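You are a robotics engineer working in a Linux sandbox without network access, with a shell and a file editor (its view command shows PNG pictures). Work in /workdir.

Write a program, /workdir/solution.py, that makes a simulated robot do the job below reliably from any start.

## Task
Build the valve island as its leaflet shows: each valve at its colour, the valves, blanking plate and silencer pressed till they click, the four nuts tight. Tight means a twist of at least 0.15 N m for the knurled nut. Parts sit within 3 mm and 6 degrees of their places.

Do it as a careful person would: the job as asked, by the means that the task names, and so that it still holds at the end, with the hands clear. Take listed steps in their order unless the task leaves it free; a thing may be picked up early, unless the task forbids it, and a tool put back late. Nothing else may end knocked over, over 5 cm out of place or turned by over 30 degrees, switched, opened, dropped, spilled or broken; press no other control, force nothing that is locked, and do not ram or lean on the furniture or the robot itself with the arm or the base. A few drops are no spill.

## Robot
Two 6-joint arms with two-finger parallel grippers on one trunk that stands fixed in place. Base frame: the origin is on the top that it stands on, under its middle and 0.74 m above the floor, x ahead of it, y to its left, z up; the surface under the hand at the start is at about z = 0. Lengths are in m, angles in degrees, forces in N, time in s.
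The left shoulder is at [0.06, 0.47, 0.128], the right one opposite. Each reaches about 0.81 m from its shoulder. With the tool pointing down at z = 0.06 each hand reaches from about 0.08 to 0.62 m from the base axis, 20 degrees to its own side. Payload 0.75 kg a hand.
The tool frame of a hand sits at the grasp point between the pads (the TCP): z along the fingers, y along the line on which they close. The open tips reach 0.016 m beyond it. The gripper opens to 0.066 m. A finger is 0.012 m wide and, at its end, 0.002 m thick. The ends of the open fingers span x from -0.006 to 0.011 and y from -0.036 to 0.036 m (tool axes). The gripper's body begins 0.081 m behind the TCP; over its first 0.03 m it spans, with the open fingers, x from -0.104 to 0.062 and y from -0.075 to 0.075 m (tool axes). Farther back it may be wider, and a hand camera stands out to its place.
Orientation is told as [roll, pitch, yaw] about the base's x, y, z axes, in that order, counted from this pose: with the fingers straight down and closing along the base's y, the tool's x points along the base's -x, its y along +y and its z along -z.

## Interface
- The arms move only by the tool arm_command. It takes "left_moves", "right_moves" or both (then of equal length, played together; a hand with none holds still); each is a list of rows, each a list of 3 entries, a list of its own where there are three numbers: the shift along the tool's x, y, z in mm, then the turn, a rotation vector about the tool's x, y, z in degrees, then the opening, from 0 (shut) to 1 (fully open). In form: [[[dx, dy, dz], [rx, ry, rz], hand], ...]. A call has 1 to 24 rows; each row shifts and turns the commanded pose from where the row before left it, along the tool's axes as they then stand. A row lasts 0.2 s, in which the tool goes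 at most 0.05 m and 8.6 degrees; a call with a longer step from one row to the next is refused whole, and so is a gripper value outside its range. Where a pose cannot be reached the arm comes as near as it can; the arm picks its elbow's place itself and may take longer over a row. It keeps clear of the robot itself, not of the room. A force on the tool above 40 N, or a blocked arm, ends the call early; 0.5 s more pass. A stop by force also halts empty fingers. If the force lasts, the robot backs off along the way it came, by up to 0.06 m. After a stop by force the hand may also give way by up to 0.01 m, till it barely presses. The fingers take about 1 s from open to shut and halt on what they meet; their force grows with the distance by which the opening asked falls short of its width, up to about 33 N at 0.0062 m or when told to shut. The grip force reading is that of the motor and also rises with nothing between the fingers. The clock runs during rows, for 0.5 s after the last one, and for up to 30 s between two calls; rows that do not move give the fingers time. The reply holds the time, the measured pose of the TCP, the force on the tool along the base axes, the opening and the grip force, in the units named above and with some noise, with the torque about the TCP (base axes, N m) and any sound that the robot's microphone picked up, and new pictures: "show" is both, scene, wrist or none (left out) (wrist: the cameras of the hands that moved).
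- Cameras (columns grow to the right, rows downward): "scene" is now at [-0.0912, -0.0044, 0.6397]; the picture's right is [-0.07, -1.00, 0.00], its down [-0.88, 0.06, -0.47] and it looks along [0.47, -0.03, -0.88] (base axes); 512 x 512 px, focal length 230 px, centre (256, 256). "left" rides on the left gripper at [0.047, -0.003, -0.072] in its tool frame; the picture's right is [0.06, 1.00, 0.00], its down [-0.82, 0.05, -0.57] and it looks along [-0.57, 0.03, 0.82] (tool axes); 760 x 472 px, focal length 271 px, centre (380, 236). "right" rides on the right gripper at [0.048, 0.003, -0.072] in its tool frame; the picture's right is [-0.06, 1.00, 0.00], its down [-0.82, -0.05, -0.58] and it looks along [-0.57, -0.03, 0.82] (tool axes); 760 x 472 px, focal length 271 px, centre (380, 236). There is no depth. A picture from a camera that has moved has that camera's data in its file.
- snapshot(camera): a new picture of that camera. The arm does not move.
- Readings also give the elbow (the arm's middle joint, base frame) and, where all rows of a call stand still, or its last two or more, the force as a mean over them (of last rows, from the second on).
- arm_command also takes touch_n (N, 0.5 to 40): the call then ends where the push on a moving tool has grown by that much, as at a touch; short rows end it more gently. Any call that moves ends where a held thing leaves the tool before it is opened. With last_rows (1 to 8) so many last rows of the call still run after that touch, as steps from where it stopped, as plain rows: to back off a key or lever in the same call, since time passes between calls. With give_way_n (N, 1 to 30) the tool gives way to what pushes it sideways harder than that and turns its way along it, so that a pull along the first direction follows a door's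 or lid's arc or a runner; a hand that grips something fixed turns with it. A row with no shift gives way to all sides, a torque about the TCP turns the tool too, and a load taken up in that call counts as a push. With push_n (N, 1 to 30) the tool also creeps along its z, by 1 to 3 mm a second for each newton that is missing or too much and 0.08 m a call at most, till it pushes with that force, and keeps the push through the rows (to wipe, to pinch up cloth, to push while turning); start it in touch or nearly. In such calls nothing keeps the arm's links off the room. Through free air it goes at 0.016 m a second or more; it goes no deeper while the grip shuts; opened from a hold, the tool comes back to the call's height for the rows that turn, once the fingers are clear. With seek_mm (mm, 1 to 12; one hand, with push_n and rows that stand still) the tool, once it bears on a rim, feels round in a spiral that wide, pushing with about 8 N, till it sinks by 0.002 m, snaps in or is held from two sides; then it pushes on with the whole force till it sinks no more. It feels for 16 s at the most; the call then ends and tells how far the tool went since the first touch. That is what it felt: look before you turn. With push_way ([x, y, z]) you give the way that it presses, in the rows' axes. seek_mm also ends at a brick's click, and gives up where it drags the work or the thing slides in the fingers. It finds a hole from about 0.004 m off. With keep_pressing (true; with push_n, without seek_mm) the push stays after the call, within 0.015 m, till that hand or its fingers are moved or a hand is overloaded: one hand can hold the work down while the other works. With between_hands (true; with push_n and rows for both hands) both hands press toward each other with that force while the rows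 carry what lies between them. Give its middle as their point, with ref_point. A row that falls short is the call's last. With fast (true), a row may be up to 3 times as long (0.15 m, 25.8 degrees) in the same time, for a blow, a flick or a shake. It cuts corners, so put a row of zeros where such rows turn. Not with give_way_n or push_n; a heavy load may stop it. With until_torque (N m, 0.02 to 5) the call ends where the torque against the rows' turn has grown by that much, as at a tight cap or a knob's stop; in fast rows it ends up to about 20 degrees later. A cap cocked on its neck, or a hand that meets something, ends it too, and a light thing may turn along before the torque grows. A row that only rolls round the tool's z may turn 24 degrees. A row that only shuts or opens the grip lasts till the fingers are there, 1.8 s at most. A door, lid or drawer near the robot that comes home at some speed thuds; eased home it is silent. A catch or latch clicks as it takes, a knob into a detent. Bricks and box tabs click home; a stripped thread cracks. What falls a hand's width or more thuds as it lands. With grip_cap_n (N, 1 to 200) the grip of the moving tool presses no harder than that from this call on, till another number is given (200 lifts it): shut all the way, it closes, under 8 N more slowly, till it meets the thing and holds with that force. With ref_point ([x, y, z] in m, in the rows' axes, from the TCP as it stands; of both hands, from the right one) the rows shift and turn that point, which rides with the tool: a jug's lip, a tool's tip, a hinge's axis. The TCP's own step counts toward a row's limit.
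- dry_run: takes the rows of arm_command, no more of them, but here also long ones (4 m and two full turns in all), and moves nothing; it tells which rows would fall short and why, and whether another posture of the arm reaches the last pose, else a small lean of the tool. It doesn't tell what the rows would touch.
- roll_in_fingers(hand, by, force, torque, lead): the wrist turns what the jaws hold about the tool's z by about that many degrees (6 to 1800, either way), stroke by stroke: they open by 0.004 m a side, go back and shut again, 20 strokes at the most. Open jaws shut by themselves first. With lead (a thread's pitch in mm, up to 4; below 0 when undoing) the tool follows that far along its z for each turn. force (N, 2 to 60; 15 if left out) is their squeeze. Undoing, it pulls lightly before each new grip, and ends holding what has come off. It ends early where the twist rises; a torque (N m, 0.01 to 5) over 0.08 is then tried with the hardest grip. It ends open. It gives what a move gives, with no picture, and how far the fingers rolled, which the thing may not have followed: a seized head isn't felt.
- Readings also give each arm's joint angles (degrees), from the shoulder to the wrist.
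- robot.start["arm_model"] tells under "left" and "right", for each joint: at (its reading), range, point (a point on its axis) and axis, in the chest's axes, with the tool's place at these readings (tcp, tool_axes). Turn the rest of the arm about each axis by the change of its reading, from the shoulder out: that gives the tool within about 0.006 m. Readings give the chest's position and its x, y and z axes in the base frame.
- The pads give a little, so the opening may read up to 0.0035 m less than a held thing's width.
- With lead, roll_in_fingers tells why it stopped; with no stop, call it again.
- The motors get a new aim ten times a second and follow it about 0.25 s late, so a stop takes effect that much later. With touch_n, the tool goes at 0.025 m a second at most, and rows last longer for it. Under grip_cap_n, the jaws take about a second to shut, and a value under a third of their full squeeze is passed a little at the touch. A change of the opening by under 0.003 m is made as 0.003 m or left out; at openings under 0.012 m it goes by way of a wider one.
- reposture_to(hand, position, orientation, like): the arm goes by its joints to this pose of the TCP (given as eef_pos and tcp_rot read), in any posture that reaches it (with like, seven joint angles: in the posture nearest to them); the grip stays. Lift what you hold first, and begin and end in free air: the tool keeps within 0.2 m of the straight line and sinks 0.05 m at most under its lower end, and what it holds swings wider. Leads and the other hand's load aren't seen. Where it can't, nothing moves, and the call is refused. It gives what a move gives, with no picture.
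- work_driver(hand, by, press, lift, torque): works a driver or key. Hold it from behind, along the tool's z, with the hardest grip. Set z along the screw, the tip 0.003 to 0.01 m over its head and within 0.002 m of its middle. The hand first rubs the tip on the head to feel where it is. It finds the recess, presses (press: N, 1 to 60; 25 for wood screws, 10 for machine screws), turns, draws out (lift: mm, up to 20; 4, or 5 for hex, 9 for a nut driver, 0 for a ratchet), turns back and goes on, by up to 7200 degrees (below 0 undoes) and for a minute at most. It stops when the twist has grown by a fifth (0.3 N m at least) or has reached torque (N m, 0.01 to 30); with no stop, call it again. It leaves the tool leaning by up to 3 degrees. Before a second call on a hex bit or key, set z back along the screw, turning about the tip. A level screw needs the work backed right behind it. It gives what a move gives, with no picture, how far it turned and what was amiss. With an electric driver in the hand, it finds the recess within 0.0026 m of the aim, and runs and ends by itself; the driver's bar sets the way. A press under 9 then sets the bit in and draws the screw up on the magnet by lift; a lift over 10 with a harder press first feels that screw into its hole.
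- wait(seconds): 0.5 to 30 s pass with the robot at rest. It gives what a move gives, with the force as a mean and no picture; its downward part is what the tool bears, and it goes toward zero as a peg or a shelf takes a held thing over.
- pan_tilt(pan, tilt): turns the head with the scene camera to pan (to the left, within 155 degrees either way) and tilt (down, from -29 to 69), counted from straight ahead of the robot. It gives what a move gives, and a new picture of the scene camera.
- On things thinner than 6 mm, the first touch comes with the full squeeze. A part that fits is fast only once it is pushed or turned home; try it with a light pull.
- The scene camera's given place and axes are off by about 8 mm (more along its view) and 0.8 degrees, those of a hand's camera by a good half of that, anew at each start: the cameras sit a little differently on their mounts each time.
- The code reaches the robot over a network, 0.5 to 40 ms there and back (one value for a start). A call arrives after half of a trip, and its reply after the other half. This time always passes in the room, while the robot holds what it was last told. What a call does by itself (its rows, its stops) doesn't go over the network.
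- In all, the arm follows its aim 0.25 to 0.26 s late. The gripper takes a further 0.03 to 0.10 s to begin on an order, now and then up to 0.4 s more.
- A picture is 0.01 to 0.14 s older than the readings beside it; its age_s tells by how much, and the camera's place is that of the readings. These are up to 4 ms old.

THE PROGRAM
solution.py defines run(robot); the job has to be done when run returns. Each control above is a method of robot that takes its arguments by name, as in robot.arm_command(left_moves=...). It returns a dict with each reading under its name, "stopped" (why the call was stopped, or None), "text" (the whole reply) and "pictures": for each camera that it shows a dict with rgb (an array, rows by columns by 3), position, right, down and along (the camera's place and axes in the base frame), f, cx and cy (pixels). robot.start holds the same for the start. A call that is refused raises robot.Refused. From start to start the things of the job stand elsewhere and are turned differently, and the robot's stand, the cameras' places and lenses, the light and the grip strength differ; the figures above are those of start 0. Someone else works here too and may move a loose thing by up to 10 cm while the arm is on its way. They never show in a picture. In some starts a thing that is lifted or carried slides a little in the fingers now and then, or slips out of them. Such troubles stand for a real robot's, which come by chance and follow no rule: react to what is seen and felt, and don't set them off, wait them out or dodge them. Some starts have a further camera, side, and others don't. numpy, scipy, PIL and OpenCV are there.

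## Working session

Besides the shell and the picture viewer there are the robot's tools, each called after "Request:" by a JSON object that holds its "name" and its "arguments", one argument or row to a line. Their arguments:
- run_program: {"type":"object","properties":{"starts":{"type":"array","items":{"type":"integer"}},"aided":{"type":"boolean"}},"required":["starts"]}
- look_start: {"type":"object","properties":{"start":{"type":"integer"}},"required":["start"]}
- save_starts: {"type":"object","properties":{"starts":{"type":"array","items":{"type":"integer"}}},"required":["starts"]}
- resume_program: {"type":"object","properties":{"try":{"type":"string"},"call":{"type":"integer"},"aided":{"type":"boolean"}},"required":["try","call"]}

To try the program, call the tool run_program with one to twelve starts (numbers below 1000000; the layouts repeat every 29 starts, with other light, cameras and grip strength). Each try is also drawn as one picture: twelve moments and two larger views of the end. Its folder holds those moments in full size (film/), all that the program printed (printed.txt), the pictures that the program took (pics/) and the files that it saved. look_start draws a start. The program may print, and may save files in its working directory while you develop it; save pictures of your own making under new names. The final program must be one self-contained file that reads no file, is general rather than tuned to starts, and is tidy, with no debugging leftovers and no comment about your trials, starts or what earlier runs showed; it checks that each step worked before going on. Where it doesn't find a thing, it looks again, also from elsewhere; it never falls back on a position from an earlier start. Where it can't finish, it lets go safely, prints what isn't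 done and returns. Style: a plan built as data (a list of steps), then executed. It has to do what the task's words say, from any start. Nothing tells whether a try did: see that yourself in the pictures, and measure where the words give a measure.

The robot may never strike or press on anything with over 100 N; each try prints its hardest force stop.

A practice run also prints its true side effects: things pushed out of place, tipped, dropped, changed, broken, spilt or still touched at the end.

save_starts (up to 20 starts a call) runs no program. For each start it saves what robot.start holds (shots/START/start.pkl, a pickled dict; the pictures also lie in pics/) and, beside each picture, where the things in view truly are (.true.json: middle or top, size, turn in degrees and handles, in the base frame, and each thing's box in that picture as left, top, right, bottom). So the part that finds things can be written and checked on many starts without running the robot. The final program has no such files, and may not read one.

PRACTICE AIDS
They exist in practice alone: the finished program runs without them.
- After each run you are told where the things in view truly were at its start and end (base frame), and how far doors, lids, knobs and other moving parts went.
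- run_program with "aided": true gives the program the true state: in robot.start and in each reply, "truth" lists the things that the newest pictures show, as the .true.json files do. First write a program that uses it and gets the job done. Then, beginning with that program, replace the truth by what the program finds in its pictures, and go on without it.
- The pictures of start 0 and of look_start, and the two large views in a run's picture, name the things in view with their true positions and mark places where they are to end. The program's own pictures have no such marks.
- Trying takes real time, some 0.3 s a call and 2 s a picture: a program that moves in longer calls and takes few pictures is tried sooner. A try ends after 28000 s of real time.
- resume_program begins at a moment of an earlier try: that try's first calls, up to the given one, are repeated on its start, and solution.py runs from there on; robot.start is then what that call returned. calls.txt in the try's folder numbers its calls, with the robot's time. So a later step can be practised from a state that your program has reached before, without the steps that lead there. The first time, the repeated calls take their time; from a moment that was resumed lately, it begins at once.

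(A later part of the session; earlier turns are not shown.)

```bash
cd /workdir && ls && wc -l src/*.py && cat src/a_geometry.py src/b_shapes.py
```

```text
__pycache__
base.py
build.sh
cands0.pkl
cands1.pkl
closeviews.pkl
dev.py
feat.pkl
from.sh
full.sh
good.pkl
isl.py
island.py
kin.py
last.py
metro.pkl
mkset.py
mont.py
o1.txt
o2.txt
pics
plot.py
refine.py
runs
set.pkl
shots
show.sh
sight.pkl
solution.py
src
start0
sub.py
t1.py
t10.py
t11.py
t12.py
t13.py
t14.py
t15.py
t16.py
t17.py
t18.py
t19.py
t2.py
t20.py
t21.py
t22.py
t23.py
t24.py
t25.py
t26.py
t27.py
t28.py
t29.py
t3.py
t30.py
t31.py
t32.py
t33.py
t34.py
t35.py
t36.py
t37.py
t38.py
t4.py
t40.py
t41.py
t42.py
t43.py
t44.py
t45.py
t46.py
t47.py
t48.py
t49.py
t5.py
t6.py
t7.py
t8.py
t9.py
v
wide.pkl
wide0.pkl
  137 src/a_geometry.py
  212 src/b_shapes.py
  315 src/c_vision.py
  203 src/d_arm.py
   86 src/e_room.py
  251 src/f_cell.py
  134 src/g_grips.py
  233 src/h_work.py
  161 src/i_mount.py
   55 src/j_run.py
   25 src/z_log.py
 1812 total
"""Builds the valve island.

Lengths are in mm, forces in N, and poses are 4 x 4 matrices in the base frame. The parts are found by
drawing their shapes and comparing the drawings with the pictures. The manifold doubles as the gauge on
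which each arm's joint offsets and camera mount are measured before the work begins.
"""
import functools
import itertools
import math
from collections import namedtuple

import cv2
import numpy as np
from scipy.optimize import least_squares
from scipy.spatial.transform import Rotation

cv2.setNumThreads(1)


# ---------------------------------------------------------------- poses

X, Y, Z = np.eye(3)


def rotation(vector):
    """The matrix of a rotation vector in radians."""
    return cv2.Rodrigues(np.array(vector, float))[0]


def turn(axis, degrees):
    """The pose that turns about an axis through the origin."""
    return pose(axes=rotation(np.asarray(axis) * math.radians(degrees)))


def pose(place=(0, 0, 0), axes=np.eye(3)):
    matrix = np.eye(4)
    matrix[:3, :3], matrix[:3, 3] = axes, place
    return matrix


def inverse(matrix):
    return pose(-matrix[:3, :3].T @ matrix[:3, 3], matrix[:3, :3].T)


def apply(matrix, points):
    return np.asarray(points) @ matrix[:3, :3].T + matrix[:3, 3]


def as_pose(six):
    """The pose of a shift and a rotation vector."""
    return pose(six[:3], rotation(six[3:]))


def as_six(matrix):
    return np.r_[matrix[:3, 3], Rotation.from_matrix(matrix[:3, :3]).as_rotvec()]


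def norm(vectors):
    return np.linalg.norm(vectors, axis=-1)


def unit(vectors):
    return vectors / (norm(vectors)[..., None] + 1e-12)


def angle(a, b):
    """The angle between two directions, in degrees."""
    return math.degrees(math.acos(np.clip(unit(a) @ unit(b), -1, 1)))


def lattice(radius, spacing, u, v):
    """Shifts along two directions that fill a square."""
    ticks = np.arange(-(radius // spacing), radius // spacing + 1) * spacing
    return np.array([a * u + b * v for a in ticks for b in ticks])


def apart(a, b, points):
    """How far the points of a thing lie apart at most between two of its poses."""
    return norm(apply(a, points) - apply(b, points)).max()


def heading(direction):
    return math.degrees(math.atan2(direction[1], direction[0]))


# ---------------------------------------------------------------- the arms' kinematics

SHOULDER = {"left": pose([60, 470, 128]), "right": pose([60, -470, 128])}
JOINT_SIGNS = {"left": np.array([-1, 1, 1, -1, 1, -1]), "right": np.ones(6)}
UPPER_ARM, FOREARM, HAND = np.array([59.55, 0, 300]), 300.0, 200.0
TOOL_ON_FLANGE = np.array([[0, 0, 1.0], [0, 1, 0], [-1, 0, 0]])
FINGERS_DOWN = np.diag([-1.0, 1, -1])
JOINT_LIMITS = np.radians([[-165, -95, 22, -150, 12, -170], [165, 67, 170, 150, 123, 170]])


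def chain(shoulder, joints):
    """The tool's pose, and the places of the elbow and the wrist."""
    waist = rotation(Z * joints[0])
    upper = waist @ rotation(Y * joints[1])
    fore = upper @ rotation(Y * (joints[2] - math.pi / 2))
    rolled = fore @ rotation(X * joints[3])
    hand = rolled @ rotation(Y * joints[4])
    elbow = upper @ UPPER_ARM
    wrist = elbow + fore[:, 0] * FOREARM
    tool = pose(wrist + hand[:, 0] * HAND, hand @ rotation(X * joints[5]) @ TOOL_ON_FLANGE)
    return shoulder @ tool, apply(shoulder, elbow), apply(shoulder, wrist)


def forward(shoulder, joints):
    return chain(shoulder, joints)[0]


def backward(shoulder, tools):
    """The joint angles, elbow up, for one pose of the tool or an array of them; nan beyond the reach."""
    tools = inverse(shoulder) @ tools
    wrist = tools[..., :3, 3] - HAND * tools[..., :3, 2]
    upper, span = norm(UPPER_ARM), norm(wrist)
    span = np.where((span > 20) & (span < upper + FOREARM), span, np.nan)
    crook = math.atan2(UPPER_ARM[0], UPPER_ARM[2])
    waist = np.arctan2(wrist[..., 1], wrist[..., 0])
    lift = (np.arctan2(norm(wrist[..., :2]), wrist[..., 2]) - crook
            - np.arccos((upper ** 2 + span ** 2 - FOREARM ** 2) / (2 * upper * span)))
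    elbow = math.pi + crook - np.arccos((upper ** 2 + FOREARM ** 2 - span ** 2) / (2 * upper * FOREARM))
    pitch = lift + elbow - math.pi / 2
    ahead = np.stack([np.cos(waist) * np.cos(pitch), np.sin(waist) * np.cos(pitch), -np.sin(pitch)], -1)
    left = np.stack([-np.sin(waist), np.cos(waist), 0 * waist], -1)
    m = np.stack([ahead, left, np.cross(ahead, left)], -2) @ tools[..., :3, :3] @ TOOL_ON_FLANGE.T
    return np.stack([waist, lift, elbow, np.arctan2(m[..., 1, 0], -m[..., 2, 0]),
                     np.arccos(np.clip(m[..., 0, 0], -1, 1)), np.arctan2(m[..., 0, 1], m[..., 0, 2])], -1)


def slack(joints):
    """How far the joint that is nearest to its limit is from it, in degrees; below zero where it can't be."""
    room = np.minimum(joints - JOINT_LIMITS[0], JOINT_LIMITS[1] - joints).min(-1)
    return np.degrees(np.nan_to_num(room, nan=-1))


# ---------------------------------------------------------------- the shapes of the things

# A paint is the colour of a face that looks up and that of an upright one, which mirrors the mat.
MAT = np.array([70, 112, 90], np.float32)
PAINT = {
    "black": ((42, 40, 42), (20, 27, 24)), "hole": ((10, 12, 10), (10, 12, 10)),
    "silver": ((165, 165, 165), (70, 88, 78)), "steel": ((175, 175, 172), (140, 145, 140)),
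    "grey": ((130, 130, 132), (85, 95, 90)), "collar": ((85, 85, 87), (55, 62, 58)),
    "white": ((215, 212, 200), (150, 160, 145)), "brass": ((200, 155, 55), (100, 90, 25)),
    "orange": ((235, 110, 55), (170, 85, 40)), "red": ((210, 45, 38), (135, 35, 28)),
    "green": ((45, 150, 62), (22, 100, 35)), "yellow": ((235, 180, 45), (160, 130, 25)),
    "blue": ((35, 105, 210), (18, 72, 135)),
}
# Eight corners, the four lower ones first; a radius makes it an upright rod; exact: its edges are fitted.
Solid = namedtuple("Solid", "corners radius paint exact")
FACES = np.array([(0, 1, 2, 3), (4, 5, 6, 7), (0, 1, 5, 4), (1, 2, 6, 5), (2, 3, 7, 6), (3, 0, 4, 7)])
EDGES = [(4, 5), (5, 6), (6, 7), (7, 4), (0, 1), (1, 2), (2, 3), (3, 0), (0, 4), (1, 5), (2, 6), (3, 7)]


def prism(outline, z, paint, exact=True, radius=0):
    return Solid(np.array([(x, y, level) for level in z for x, y in outline], float), radius, paint, exact)


def box(x, y, z, paint, exact=True, radius=0):
    return prism([(x[0], y[0]), (x[1], y[0]), (x[1], y[1]), (x[0], y[1])], z, paint, exact, radius)


def rod(x, y, radius, z, paint, exact=True):
    return box((x - radius, x + radius), (y - radius, y + radius), z, paint, exact, radius)


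def decal(level):
    """The heights of a print on a face."""
    return level, level + 0.05


def hull(solid):
    """Sixteen points that span the solid."""
    if not solid.radius:
        return np.vstack([solid.corners] * 2)
    x, y, _ = solid.corners.mean(0)
    return np.array([(x + solid.radius * math.cos(a), y + solid.radius * math.sin(a), z)
                     for z in solid.corners[[0, 4], 2] for a in np.arange(8) * math.pi / 4])


class Shape:
    """Convex solids in a thing's own frame: they can be drawn, and give points along their edges."""

    def __init__(self, solids, spacing=2.0):
        self.solids, self.spacing = solids, spacing
        corners = np.array([s.corners for s in solids])
        self.low, self.high = corners.min(1), corners.max(1)
        self.centres = corners.mean(1)
        self.middle = (self.low.min(0) + self.high.max(0)) / 2
        self.size = self.high.max(0) - self.low.min(0)
        faces = corners[:, FACES]
        normals = unit(np.cross(faces[:, :, 2] - faces[:, :, 0], faces[:, :, 3] - faces[:, :, 1]))
        self.normals = normals * np.sign((normals * (faces.mean(2) - self.centres[:, None])).sum(2))[..., None]
        self.levels = (self.normals * faces.mean(2)).sum(2)
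        self.radii = np.array([s.radius for s in solids], float)
        self.paints = np.array([PAINT[s.paint] for s in solids], np.float32)
        self.bulky = self.high[:, 2] - self.low[:, 2] > 0.5
        self.hulls = np.array([hull(s) for s, bulky in zip(solids, self.bulky) if bulky])
        self.corners = self.hulls.reshape(-1, 3)
        rows = [row for index, s in enumerate(solids) if s.exact for row in self._edges_of(index, s)]
        self.edges = np.array(rows).reshape(-1, 7)

    def _edges_of(self, index, solid):
        if solid.radius:
            count = max(8, round(2 * math.pi * solid.radius / self.spacing))
            for z in (self.high[index, 2], self.low[index, 2])[:1 + int(self.bulky[index])]:
                for a in np.arange(count) * 2 * math.pi / count:
                    out = np.array([math.cos(a), math.sin(a), 0])
                    yield (*(np.r_[self.centres[index, :2], z] + solid.radius * out), -out[1], out[0], 0, index)
            return
        for i, j in EDGES[:12 if self.bulky[index] else 4]:
            a, b = solid.corners[[i, j]]
            count = int(norm(b - a) / self.spacing)
            for share in np.linspace(0, 1, count + 1)[1:-1]:
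                yield (*(a + (b - a) * share), *unit(b - a), index)

    def outline(self, eye):
        """Rows of point, tangent and solid along all edges, with the rods' outlines as seen from the eye."""
        rows = [self.edges]
        for index in np.flatnonzero((self.radii > 0) & self.bulky):
            toward, radius = (eye - self.centres[index])[:2], self.radii[index]
            if self.solids[index].exact and norm(toward) > 1.5 * radius:
                for sign in (-1, 1):
                    a = math.atan2(toward[1], toward[0]) + sign * math.acos(radius / norm(toward))
                    x, y = self.centres[index, :2] + radius * np.array([math.cos(a), math.sin(a)])
                    heights = np.arange(self.low[index, 2] + 1, self.high[index, 2] - 0.9, self.spacing)
                    rows += [[(x, y, z, 0, 0, 1, index)] for z in heights]
        return np.vstack(rows)

    def hit(self, eye, rays):
        """For each ray: how far along it the shape begins (inf if nowhere), the solid there and its normal."""
        toward = (rays @ self.normals.reshape(-1, 3).T).reshape(len(rays), -1, 6).astype(np.float32)
        toward[np.abs(toward) < 1e-9] = 1e-9
        reach = (self.levels - self.normals @ eye).astype(np.float32) / toward
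        entries = np.where(toward < 0, reach, -np.inf)
        face = entries.argmax(2)
        enter, leave = entries.max(2), np.where(toward > 0, reach, np.inf).min(2)
        round_ = np.flatnonzero(self.radii)
        if len(round_):
            offset = eye[:2] - self.centres[round_, :2]
            a, b = (rays[:, :2] ** 2).sum(1)[:, None] + 1e-12, rays[:, :2] @ offset.T
            root = b * b - a * ((offset ** 2).sum(1) - self.radii[round_] ** 2)
            half = np.sqrt(np.maximum(root, 0))
            near = np.where(root > 0, (-b - half) / a, np.inf)
            face[:, round_] = np.where(near > enter[:, round_], 6, face[:, round_])
            enter[:, round_] = np.maximum(enter[:, round_], near)
            leave[:, round_] = np.minimum(leave[:, round_], (-b + half) / a)
        enter[(enter >= leave) | (enter <= 0)] = np.inf
        solid = enter.argmin(1)
        every = np.arange(len(rays))
        depth, face = enter[every, solid], face[every, solid]
        normal = self.normals[solid, face % 6]
        wall = (face == 6) & np.isfinite(depth)
        normal[wall] = unit((eye + rays[wall] * depth[wall, None] - self.centres[solid[wall]]) * [1, 1, 0])
        return depth, solid, normal

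    def clearance(self, points):
        """How far each point is from the boxes round the solids."""
        gaps = np.maximum(self.low[self.bulky] - points[:, None], points[:, None] - self.high[self.bulky])
        return (norm(np.maximum(gaps, 0)) + np.minimum(gaps.max(2), 0)).min(1)


TOP = 34.0  # the manifold's top above the table
STATIONS = {"red": -110, "green": -62, "yellow": -14, "blue": 34, "black": 82}
PORT = np.array([132, 8, 49.5])
PIN_HEIGHT, STEM_Y, BODY_TOP, STEM_TOP, COIL_HEIGHT = 10.0, 14.0, 32.0, 72.0, 28.0
VALVES = [f"{paint} valve" for paint in ("red", "green", "yellow", "blue")]


def manifold_shape():
    solids = [box((-154.2, 154.2), (-41.5, 41.5), (0, TOP), "silver"),
              box((-165, -154), (-8, 8), (9, 25), "brass", False),
              rod(*PORT[:2], 9.4, (TOP, PORT[2]), "brass"), rod(*PORT[:2], 4.5, decal(PORT[2]), "hole", False)]
    for paint, x in STATIONS.items():
        solids += [box((x - 14, x + 14), (-41.5, -32.8), decal(TOP), paint),
                   box((x - 16, x + 16), (-49, -41.5), (11, 23), "collar", False)]
        solids += [rod(x - 4, y, 3, decal(TOP), "hole") for y in (-9, 0, 9)]
        solids += [rod(x + dx, y, 3, (TOP, TOP + PIN_HEIGHT), "steel", False) for dx, y in ((0, -20), (7, 20))]
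    return Shape(solids, 4.0)


def valve_shape(paint):
    return Shape([box((-14.9, 14.9), (-30, 30), (0, 11.5), "black"), box((-14.9, 14.9), (-30, 30), (11.5, 31.5), "silver"),
                  box((-15.1, 15.1), (-30.1, -19.5), (13, 30.5), paint, False),
                  box((-14, 14), (-29.7, -2.6), (31.5, 41), paint), rod(0, -16.1, 3.9, decal(41.8), "brass"),
                  rod(0, STEM_Y, 4.35, (31.5, 60), "steel"), rod(0, STEM_Y, 3.9, (60, STEM_TOP), "steel")], 1.5)


def leaflet_shape(length):
    """The leaning sheet, as strips so that the boxes round them follow it."""
    strips = [box((-210, 210), (0, 2), (low, min(low + 35, length)), "white") for low in range(0, length, 35)]
    return Shape([strip._replace(corners=apply(turn(X, -27), strip.corners)) for strip in strips], 8.0)


SHAPES = {
    "manifold": manifold_shape(),
    **{kind: valve_shape(kind.split()[0]) for kind in VALVES},
    "blanking plate": Shape([box((-14.8, 14.8), (-29.9, 29.9), (0, 19.3), "black"),
                             prism([(-8.3, -11.8), (8.3, -11.8), (0.05, -25.3), (-0.05, -25.3)], decal(20.6), "white")], 1.5),
    "silencer": Shape([rod(0, 0, 3.7, (0.5, 14.5), "collar"), rod(0, 0, 8.8, (14.5, 21.8), "collar"),
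                       rod(0, 0, 8.6, (21.8, 53.3), "white")], 1.5),
    "coil": Shape([box((-13.9, 13.9), (-13.9, 13.9), (0, COIL_HEIGHT), "black"),
                   rod(0, 0, 5.05, decal(COIL_HEIGHT), "hole"), rod(0, 0, 5.05, decal(-0.05), "hole"),
                   box((-8.3, 8.3), (13.9, 25.7), (5, 24.5), "grey"), rod(0, 19.9, 2.8, decal(25.5), "orange")], 1.5),
    "nut": Shape([rod(0, 0, 11.25, (3.5, 13.9), "brass"), rod(0, 0, 8, (0, 3.5), "brass", False),
                  rod(0, 0, 4.1, decal(14), "hole"), rod(0, 0, 4.1, decal(-0.05), "hole")], 1.0),
    "holder": Shape([box((-25, 25), (-22.4, 22.4), (0, 18), "black"), rod(0, 0, 4.6, decal(18), "hole")]),
    "leaflet": leaflet_shape(297), "leaflet's foot": leaflet_shape(70),
}
FEET = [((-15, 0), 75), ((60, 470), 130), ((60, -470), 130)]  # where the robot stands on the mat
ROUND = ("nut", "silencer")
# For each kind of loose thing, the directions in its own frame that may point up: the usual ones, the others.
UPS = {
    **{kind: ([Z, X, -X], [Y, -Y, np.array([0, 35, -40])]) for kind in VALVES},
    "blanking plate": ([Z], [-Z, X, -X, Y, -Y]), "coil": ([Z], [-Z, X, -X, Y]),
    "silencer": ([Y], [-Z]), "nut": ([Z], [-Z, Y]), "holder": ([Z], []),
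}


def resting(kind, up):
    """The pose in which the thing lies on the table with that side up and its middle over the origin."""
    shape, axis = SHAPES[kind], np.cross(up, Z)
    turned = turn(unit(axis) if norm(axis) > 1e-6 else X, angle(up, Z))
    middle = apply(turned, shape.middle)
    return pose([-middle[0], -middle[1], -apply(turned, shape.corners)[:, 2].min()]) @ turned


@functools.cache
def island_shape(mounted):
    """The manifold with the parts of these steps on it."""
    parts = [solid._replace(corners=solid.corners + step.seat) for step in mounted for solid in SHAPES[step.kind].solids]
    return Shape(SHAPES["manifold"].solids + parts, 4.0)


def fingers_shape(gap):
    """The two fingers in the tool's frame: a wedge each, and its bulky root."""
    solids = []
    for s in (-1, 1):
        y = s * gap / 2
        wedge = [(18.8, y + s * 3.8, -39.4), (-20.5, y + s * 3.5, -39.4), (-20.5, y + s * 20.5, -39.4),
                 (18.8, y + s * 20.8, -39.4), (7.3, y - s * 0.6, 15.5), (-2.8, y - s * 0.6, 15.9),
                 (-2.8, y + s * 0.4, 15.9), (7.3, y + s * 0.4, 15.5)]
        solids += [Solid(np.array(wedge), 0, "black", True),
                   box((-30, 29), sorted((y + s * 2.5, y + s * 25)), (-70, -38), "black", False)]
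    return Shape(solids, 1.5)
```

```bash
cd /workdir && cat src/d_arm.py src/e_room.py
```

```text
# ---------------------------------------------------------------- one arm

FULL_GAP = 66.0
NEAR_ENOUGH = np.radians([0.03, 0.1, 0.07, 0.1, 0.1, 0.15])


class Trouble(Exception):
    """A step went otherwise than meant; it is looked at again and repeated."""


def lag(joints, way):
    """How far weight and friction keep each joint from its aim after a move that way (1, -1, or 0 for midway)."""
    out = norm(chain(pose(), joints)[2][:2]) / 100 - 4
    middle, play = np.array([[0, -0.87 - 0.29 * out, -0.43, 0, 0, 0], [0.09, 0.64 + 0.15 * out, 0.36, 0.15, 0.14, 0.1]])
    return np.radians(middle + way * play)


class Arm:
    """Speaks in true poses: the readings are corrected by the joints' offsets and the camera's true mount."""

    def __init__(self, robot, side):
        self.robot, self.side = robot, side
        self.shoulder, self.offsets, self.opening = SHOULDER[side], np.zeros(6), FULL_GAP
        self.clicks = 0
        self.note(robot.start)
        self.told_mount = inverse(self.tool) @ told_camera(robot.start["pictures"][side])
        self.mount = self.told_mount
        self.relax()

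    def note(self, reply):
        def reading(name):
            return np.array(reply[f"{self.side}_{name}"], float)

        axes = Rotation.from_euler("xyz", reading("tcp_rot"), degrees=True).as_matrix() @ FINGERS_DOWN
        coarse = np.radians(np.delete(reading("joint angles"), 2)) * JOINT_SIGNS[self.side]
        fine = backward(SHOULDER[self.side], pose(reading("eef_pos") * 1000, axes))
        self.read = fine if np.abs(fine - coarse).max() < 0.1 else coarse
        self.gap, self.twist = float(reading("finger_gap")) * 1000, -reading("moment") @ axes[:, 2]
        self.clicks += "snap" in reply["text"]
        hear(reply, self)
        return reply

    @property
    def joints(self):
        return self.read + self.offsets

    @property
    def tool(self):
        return forward(self.shoulder, self.joints)

    def reach(self, tool):
        """The true joint angles for a pose of the tool, or None if the arm can't take it."""
        joints = backward(self.shoulder, tool)
        return joints if slack(joints) > 0 else None

    def raised(self, joints, height):
        """These joint angles with the tool higher: straight up if it can be, else by the shoulder alone."""
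        tool = forward(self.shoulder, joints)
        lifted = self.reach(pose(Z * height) @ tool)
        tipped = joints - np.eye(6)[1] * height / max(norm((tool - self.shoulder)[:3, 3]), 250)
        return tipped if lifted is None or np.abs(lifted - joints).max() > 1 else lifted

    def command(self, aim):
        """Aims the motors at these readings, which lie close to the present ones."""
        tool = forward(SHOULDER[self.side], aim)
        turns = Rotation.from_matrix(tool[:3, :3] @ FINGERS_DOWN).as_euler("xyz", degrees=True)
        like = np.insert(np.degrees(aim) * JOINT_SIGNS[self.side], 2, 0)
        try:
            reply = self.robot.reposture_to(hand=self.side, position=(tool[:3, 3] / 1000).tolist(),
                                            orientation=turns.tolist(), like=like.tolist())
        except self.robot.Refused as refusal:
            log("refused", refusal)
            reply = self.send([self.row(aim)] * 1)
        self.aim = aim
        return self.note(reply)

    def relax(self):
        """Stays where it is and stops pressing."""
        self.way = np.zeros(6)
        return self.command(self.read + lag(self.read, 0))

    def send(self, rows, **options):
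        return self.note(self.robot.arm_command(**{f"{self.side}_moves": rows}, **options))

    def row(self, aim):
        """The row that takes the commanded pose on to these joint readings."""
        step = as_six(inverse(forward(self.shoulder, self.aim)) @ forward(self.shoulder, aim))
        self.aim = aim
        return [step[:3].tolist(), np.degrees(step[3:]).tolist(), self.opening / FULL_GAP]

    def aim_for(self, joints, last):
        """The aim that takes the joints from the last true angles to these."""
        moves = np.abs(joints - last) > NEAR_ENOUGH
        self.way = np.where(moves, np.sign(joints - last), self.way)
        return np.where(moves, joints, last) - self.offsets + lag(joints, self.way)

    def follow(self, path, stride=30.0, **options):
        """Goes through true joint angles; gives the last reply."""
        rows = []
        for last, joints in zip([self.joints, *path], path):
            rows += [self.row(aim) for aim in steps(self.aim, self.aim_for(joints, last), stride)]
        rows.append(self.row(self.aim))
        for first in range(0, len(rows), 24):
            reply = self.send(rows[first:first + 24], **options)
            if reply["stopped"]:
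                self.relax()
                break
        return reply

    def line(self, goal, spacing=15.0):
        """Joint angles along the straight way to a pose of the tool, as far as the arm can take them."""
        start = self.tool
        six = as_six(inverse(start) @ goal)
        count = max(1, math.ceil(norm(six[:3]) / spacing))
        path = [self.reach(start @ as_pose(six * (index + 1) / count)) for index in range(count)]
        return [joints for joints in path if joints is not None]

    def nudge(self, goal):
        """A short move to a pose of the tool."""
        joints = backward(self.shoulder, goal)
        if slack(joints) < -3:
            raise Trouble(f"the {self.side} arm is at the end of its reach")
        return self.command(self.aim_for(joints, self.joints))

    def settle(self, goal, within, run_up=0.0, tries=6):
        """Corrects the tool's place till it is that near the goal; with a run-up it comes from above each time."""
        trim = np.zeros(3)
        for attempt in range(tries):
            if run_up and attempt:
                self.nudge(pose(trim + Z * run_up) @ goal)
            self.nudge(pose(trim) @ goal)
            miss = (self.tool - goal)[:3, 3]
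            log("      miss", miss)
            if norm(miss * [1, 1, 0.5]) < within:
                return True
            trim = np.clip(trim - 0.5 * miss, -4, 4)
        return False

    def grip(self, opening, **options):
        self.opening = min(opening, FULL_GAP)
        return self.send([self.row(self.aim)] * 3, **options)

    def push(self, force, seconds, **options):
        """Presses straight down with that force, then stops pressing."""
        way = (-Z @ self.tool[:3, :3]).tolist()
        reply = self.send([self.row(self.aim)] * round(5 * seconds), push_n=force, push_way=way, **options)
        say("   push", reply, self)
        self.relax()

    def roll(self, degrees, pause=0, **options):
        """Turns the last joint alone, then stands still for some rows."""
        count = max(1, math.ceil(abs(degrees) / 23))
        self.aim = self.aim + np.eye(6)[5] * math.radians(degrees)
        turning = [[0, 0, 0], [0, 0, degrees / count], self.opening / FULL_GAP]
        return self.send([turning] * count + [self.row(self.aim)] * pause, **options)

    def photograph(self):
        return self.robot.snapshot(camera=self.side)["pictures"][self.side]

    def view(self):
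        return View(self.photograph(), self.tool @ self.mount, Body(fingers_shape(self.gap), self.tool))


def steps(start, end, stride):
    """Joint angles from after the start to the end, at most a stride and 6 degrees of the tool apart."""
    tools = [forward(pose(), start + (end - start) * share) for share in np.linspace(0, 1, 9)]
    moves = np.array([as_six(inverse(a) @ b) for a, b in zip(tools, tools[1:])])
    count = max(1, math.ceil(8 * max(norm(moves[:, :3]).max() / stride, norm(moves[:, 3:]).max() / math.radians(6))))
    return [start + (end - start) * (index + 1) / count for index in range(count)]


Sighting = namedtuple("Sighting", "arm read seen sharpness")


def calibrate(arms, sightings, manifold):
    """Sets the arms' offsets, mounts and shoulders so that all sightings of the manifold agree on where it stands.

    Gives that pose, and how badly each sighting misses it, in units of its own uncertainty.
    """
    top = pose(Z * TOP)
    carry = np.eye(6)
    carry[:3, 3:] = TOP * np.cross(Z, np.eye(3))
    floor = np.diag(np.r_[0.2, 0.2, 0.3, np.radians([1.0, 0.25, 0.1])] ** 2)
    scatters = [carry @ np.linalg.inv(s.sharpness + 1e-4 * np.eye(6)) @ carry.T + floor for s in sightings]
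    weights = [np.linalg.cholesky(np.linalg.inv(scatter)).T for scatter in scatters]
    spread = np.r_[np.radians([1.5, 0.12, 0.4, 4, 1.5, 2.5]), 3, 3, 4, np.radians([0.5] * 3), 1.5, 3, 0.3, 0.007, 0.007]

    def adopt(values):
        for arm, own in zip(arms, values[3:].reshape(-1, len(spread)) * spread):
            arm.offsets, arm.mount = own[:6], arm.told_mount @ as_pose(own[6:12])
            arm.shoulder = SHOULDER[arm.side] @ as_pose(np.r_[own[12:], 0])
        return manifold @ as_pose([values[0], values[1], 0, 0, 0, values[2] / 100])

    def misses(values):
        where = adopt(values) @ top
        cameras = [forward(s.arm.shoulder, s.read + s.arm.offsets) @ s.arm.mount for s in sightings]
        return np.concatenate([w @ as_six(inverse(camera @ s.seen @ top) @ where)
                               for w, camera, s in zip(weights, cameras, sightings)] + [values[3:], values[:3] / 50])

    result = least_squares(misses, np.zeros(3 + len(spread) * len(arms)), loss="soft_l1", f_scale=2, max_nfev=30)
    return adopt(result.x), norm(result.fun[:6 * len(sightings)].reshape(-1, 6))


# ---------------------------------------------------------------- keeping clear of things

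FIXTURES = Shape([box((-125, 10), (-28, 28), (0, 700), "black"), rod(-20, 0, 50, (0, 25), "grey"),
                  *(box((-150, 160), (y - 100, y + 100), (0, 60), "black") for y in (-470, 470)),
                  *(rod(60, y, 75, (0, 170), "black") for y in (-470, 470)),
                  box((630, 800), (-800, 800), (0, 90), "grey"), box((730, 800), (-800, 800), (0, 800), "white")])
CRUISE = 90  # longer moves keep above this height, which no loose thing reaches


@functools.cache
def hand_balls(gap):
    """Rows of x, y, z and radius in the tool's frame that cover the hand."""
    rows = [(x, y, -100, 22) for x in (-15, 15) for y in (-56, -28, 0, 28, 56)]
    rows += [(47, 0, -80, 18), (-80, 0, -108, 30), (-50, 0, -110, 20)]
    rows += [(0, 0, z, 48) for z in (-145, -180, -215)]
    for s in (-1, 1):
        rows += [(x, s * (gap / 2 + 14), z, 16) for x in (-15, 15) for z in (-50, -70)]
        for z in (15.5, 9, 1, -8, -18, -28, -38):
            up = (15.7 - z) / 55
            rows += [(x, s * (gap / 2 + y), z, 0) for x in np.linspace(-3 - 17.5 * up, 7.5 + 11.5 * up, 3)
                     for y in (4 * up, 2 + 19 * up)]
    return np.array(rows)


def arm_balls(arm, joints, gap, held=None):
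    """The same in the base frame, with the forearm and with a body that rides in the tool's frame."""
    tool, elbow, wrist = chain(arm.shoulder, joints)
    own = hand_balls(round(gap))
    if held:
        own = np.vstack([own, np.c_[apply(held.pose, held.shape.corners), np.zeros(len(held.shape.corners))]])
    forearm = np.c_[np.linspace(elbow, wrist, 6), np.full(6, 42)]
    return np.vstack([np.c_[apply(tool, own[:, :3]), own[:, 3]], forearm])


def clearance(balls, bodies, table=0.0):
    """The least distance from the balls to the bodies and to the table, which counts as that much lower."""
    centres, radii = balls[:, :3], balls[:, 3]
    least = (centres[:, 2] - radii).min() + table
    for shape, where in bodies:
        local = (centres - where[:3, 3]) @ where[:3, :3]
        near = norm(np.maximum(np.abs(local - shape.middle) - shape.size / 2, 0)) - radii < least
        if near.any():
            least = min(least, (shape.clearance(local[near]) - radii[near]).min())
    return least


def route(arm, goal, bodies, held=None, margin=20.0):
    """Joint angles to pass through on the way to the goal, the way as low and short as is clear; else None."""
    def room(path):
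        return clearance(np.vstack([arm_balls(arm, joints, arm.opening, held) for joints in path]), bodies)

    def leg_is_clear(a, b):
        path = steps(a, b, 12.0)
        ends = min(room([a]), room([b]))
        return room(path) >= min(margin, 0.8 * ends, ends - 1)

    def drawn_in(joints, height):
        out = rotation(Z * joints[0])
        inner = backward(arm.shoulder, arm.shoulder @ pose(out @ [280, 0, height - 128], out @ FINGERS_DOWN))
        return np.r_[inner[:5], joints[5]]

    start = arm.joints
    far = norm((arm.tool - forward(arm.shoulder, goal))[:2, 3]) > 70
    lifts = [max(far * CRUISE - clearance(arm_balls(arm, end, arm.opening, held), []), 0) for end in (start, goal)]
    ways = [[arm.raised(end, lift + more) for end, lift in zip((start, goal), lifts) if lift + more]
            for more in (0, 40, 80, 130)]
    ways += [[arm.raised(start, height), drawn_in(start, level), drawn_in(goal, level), arm.raised(goal, height)]
             for level in (200, 290) for height in (50, 0, 110)]
    for way in ways:
        path = [start, *way, goal]
        if all(room([joints]) >= min(margin, room([start]), room([goal])) for joints in way) \
                and all(leg_is_clear(a, b) for a, b in zip(path, path[1:])):
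            return path[1:]
    return None


def tool_axes(yaw, lean=0.0, toward=0.0):
    """Fingers down and turned by yaw, then leant so that they point toward that heading."""
    return (turn(Z, toward) @ turn(Y, -lean) @ turn(Z, yaw - toward))[:3, :3] @ FINGERS_DOWN


def viewing(point, axes, distance):
    """The pose of the tool whose camera sees the point from that far, ahead of the fingers."""
    return pose(point - axes @ (np.array([47, 0, -72]) + distance * unit(np.array([-0.2, 0, 1]))), axes)
```

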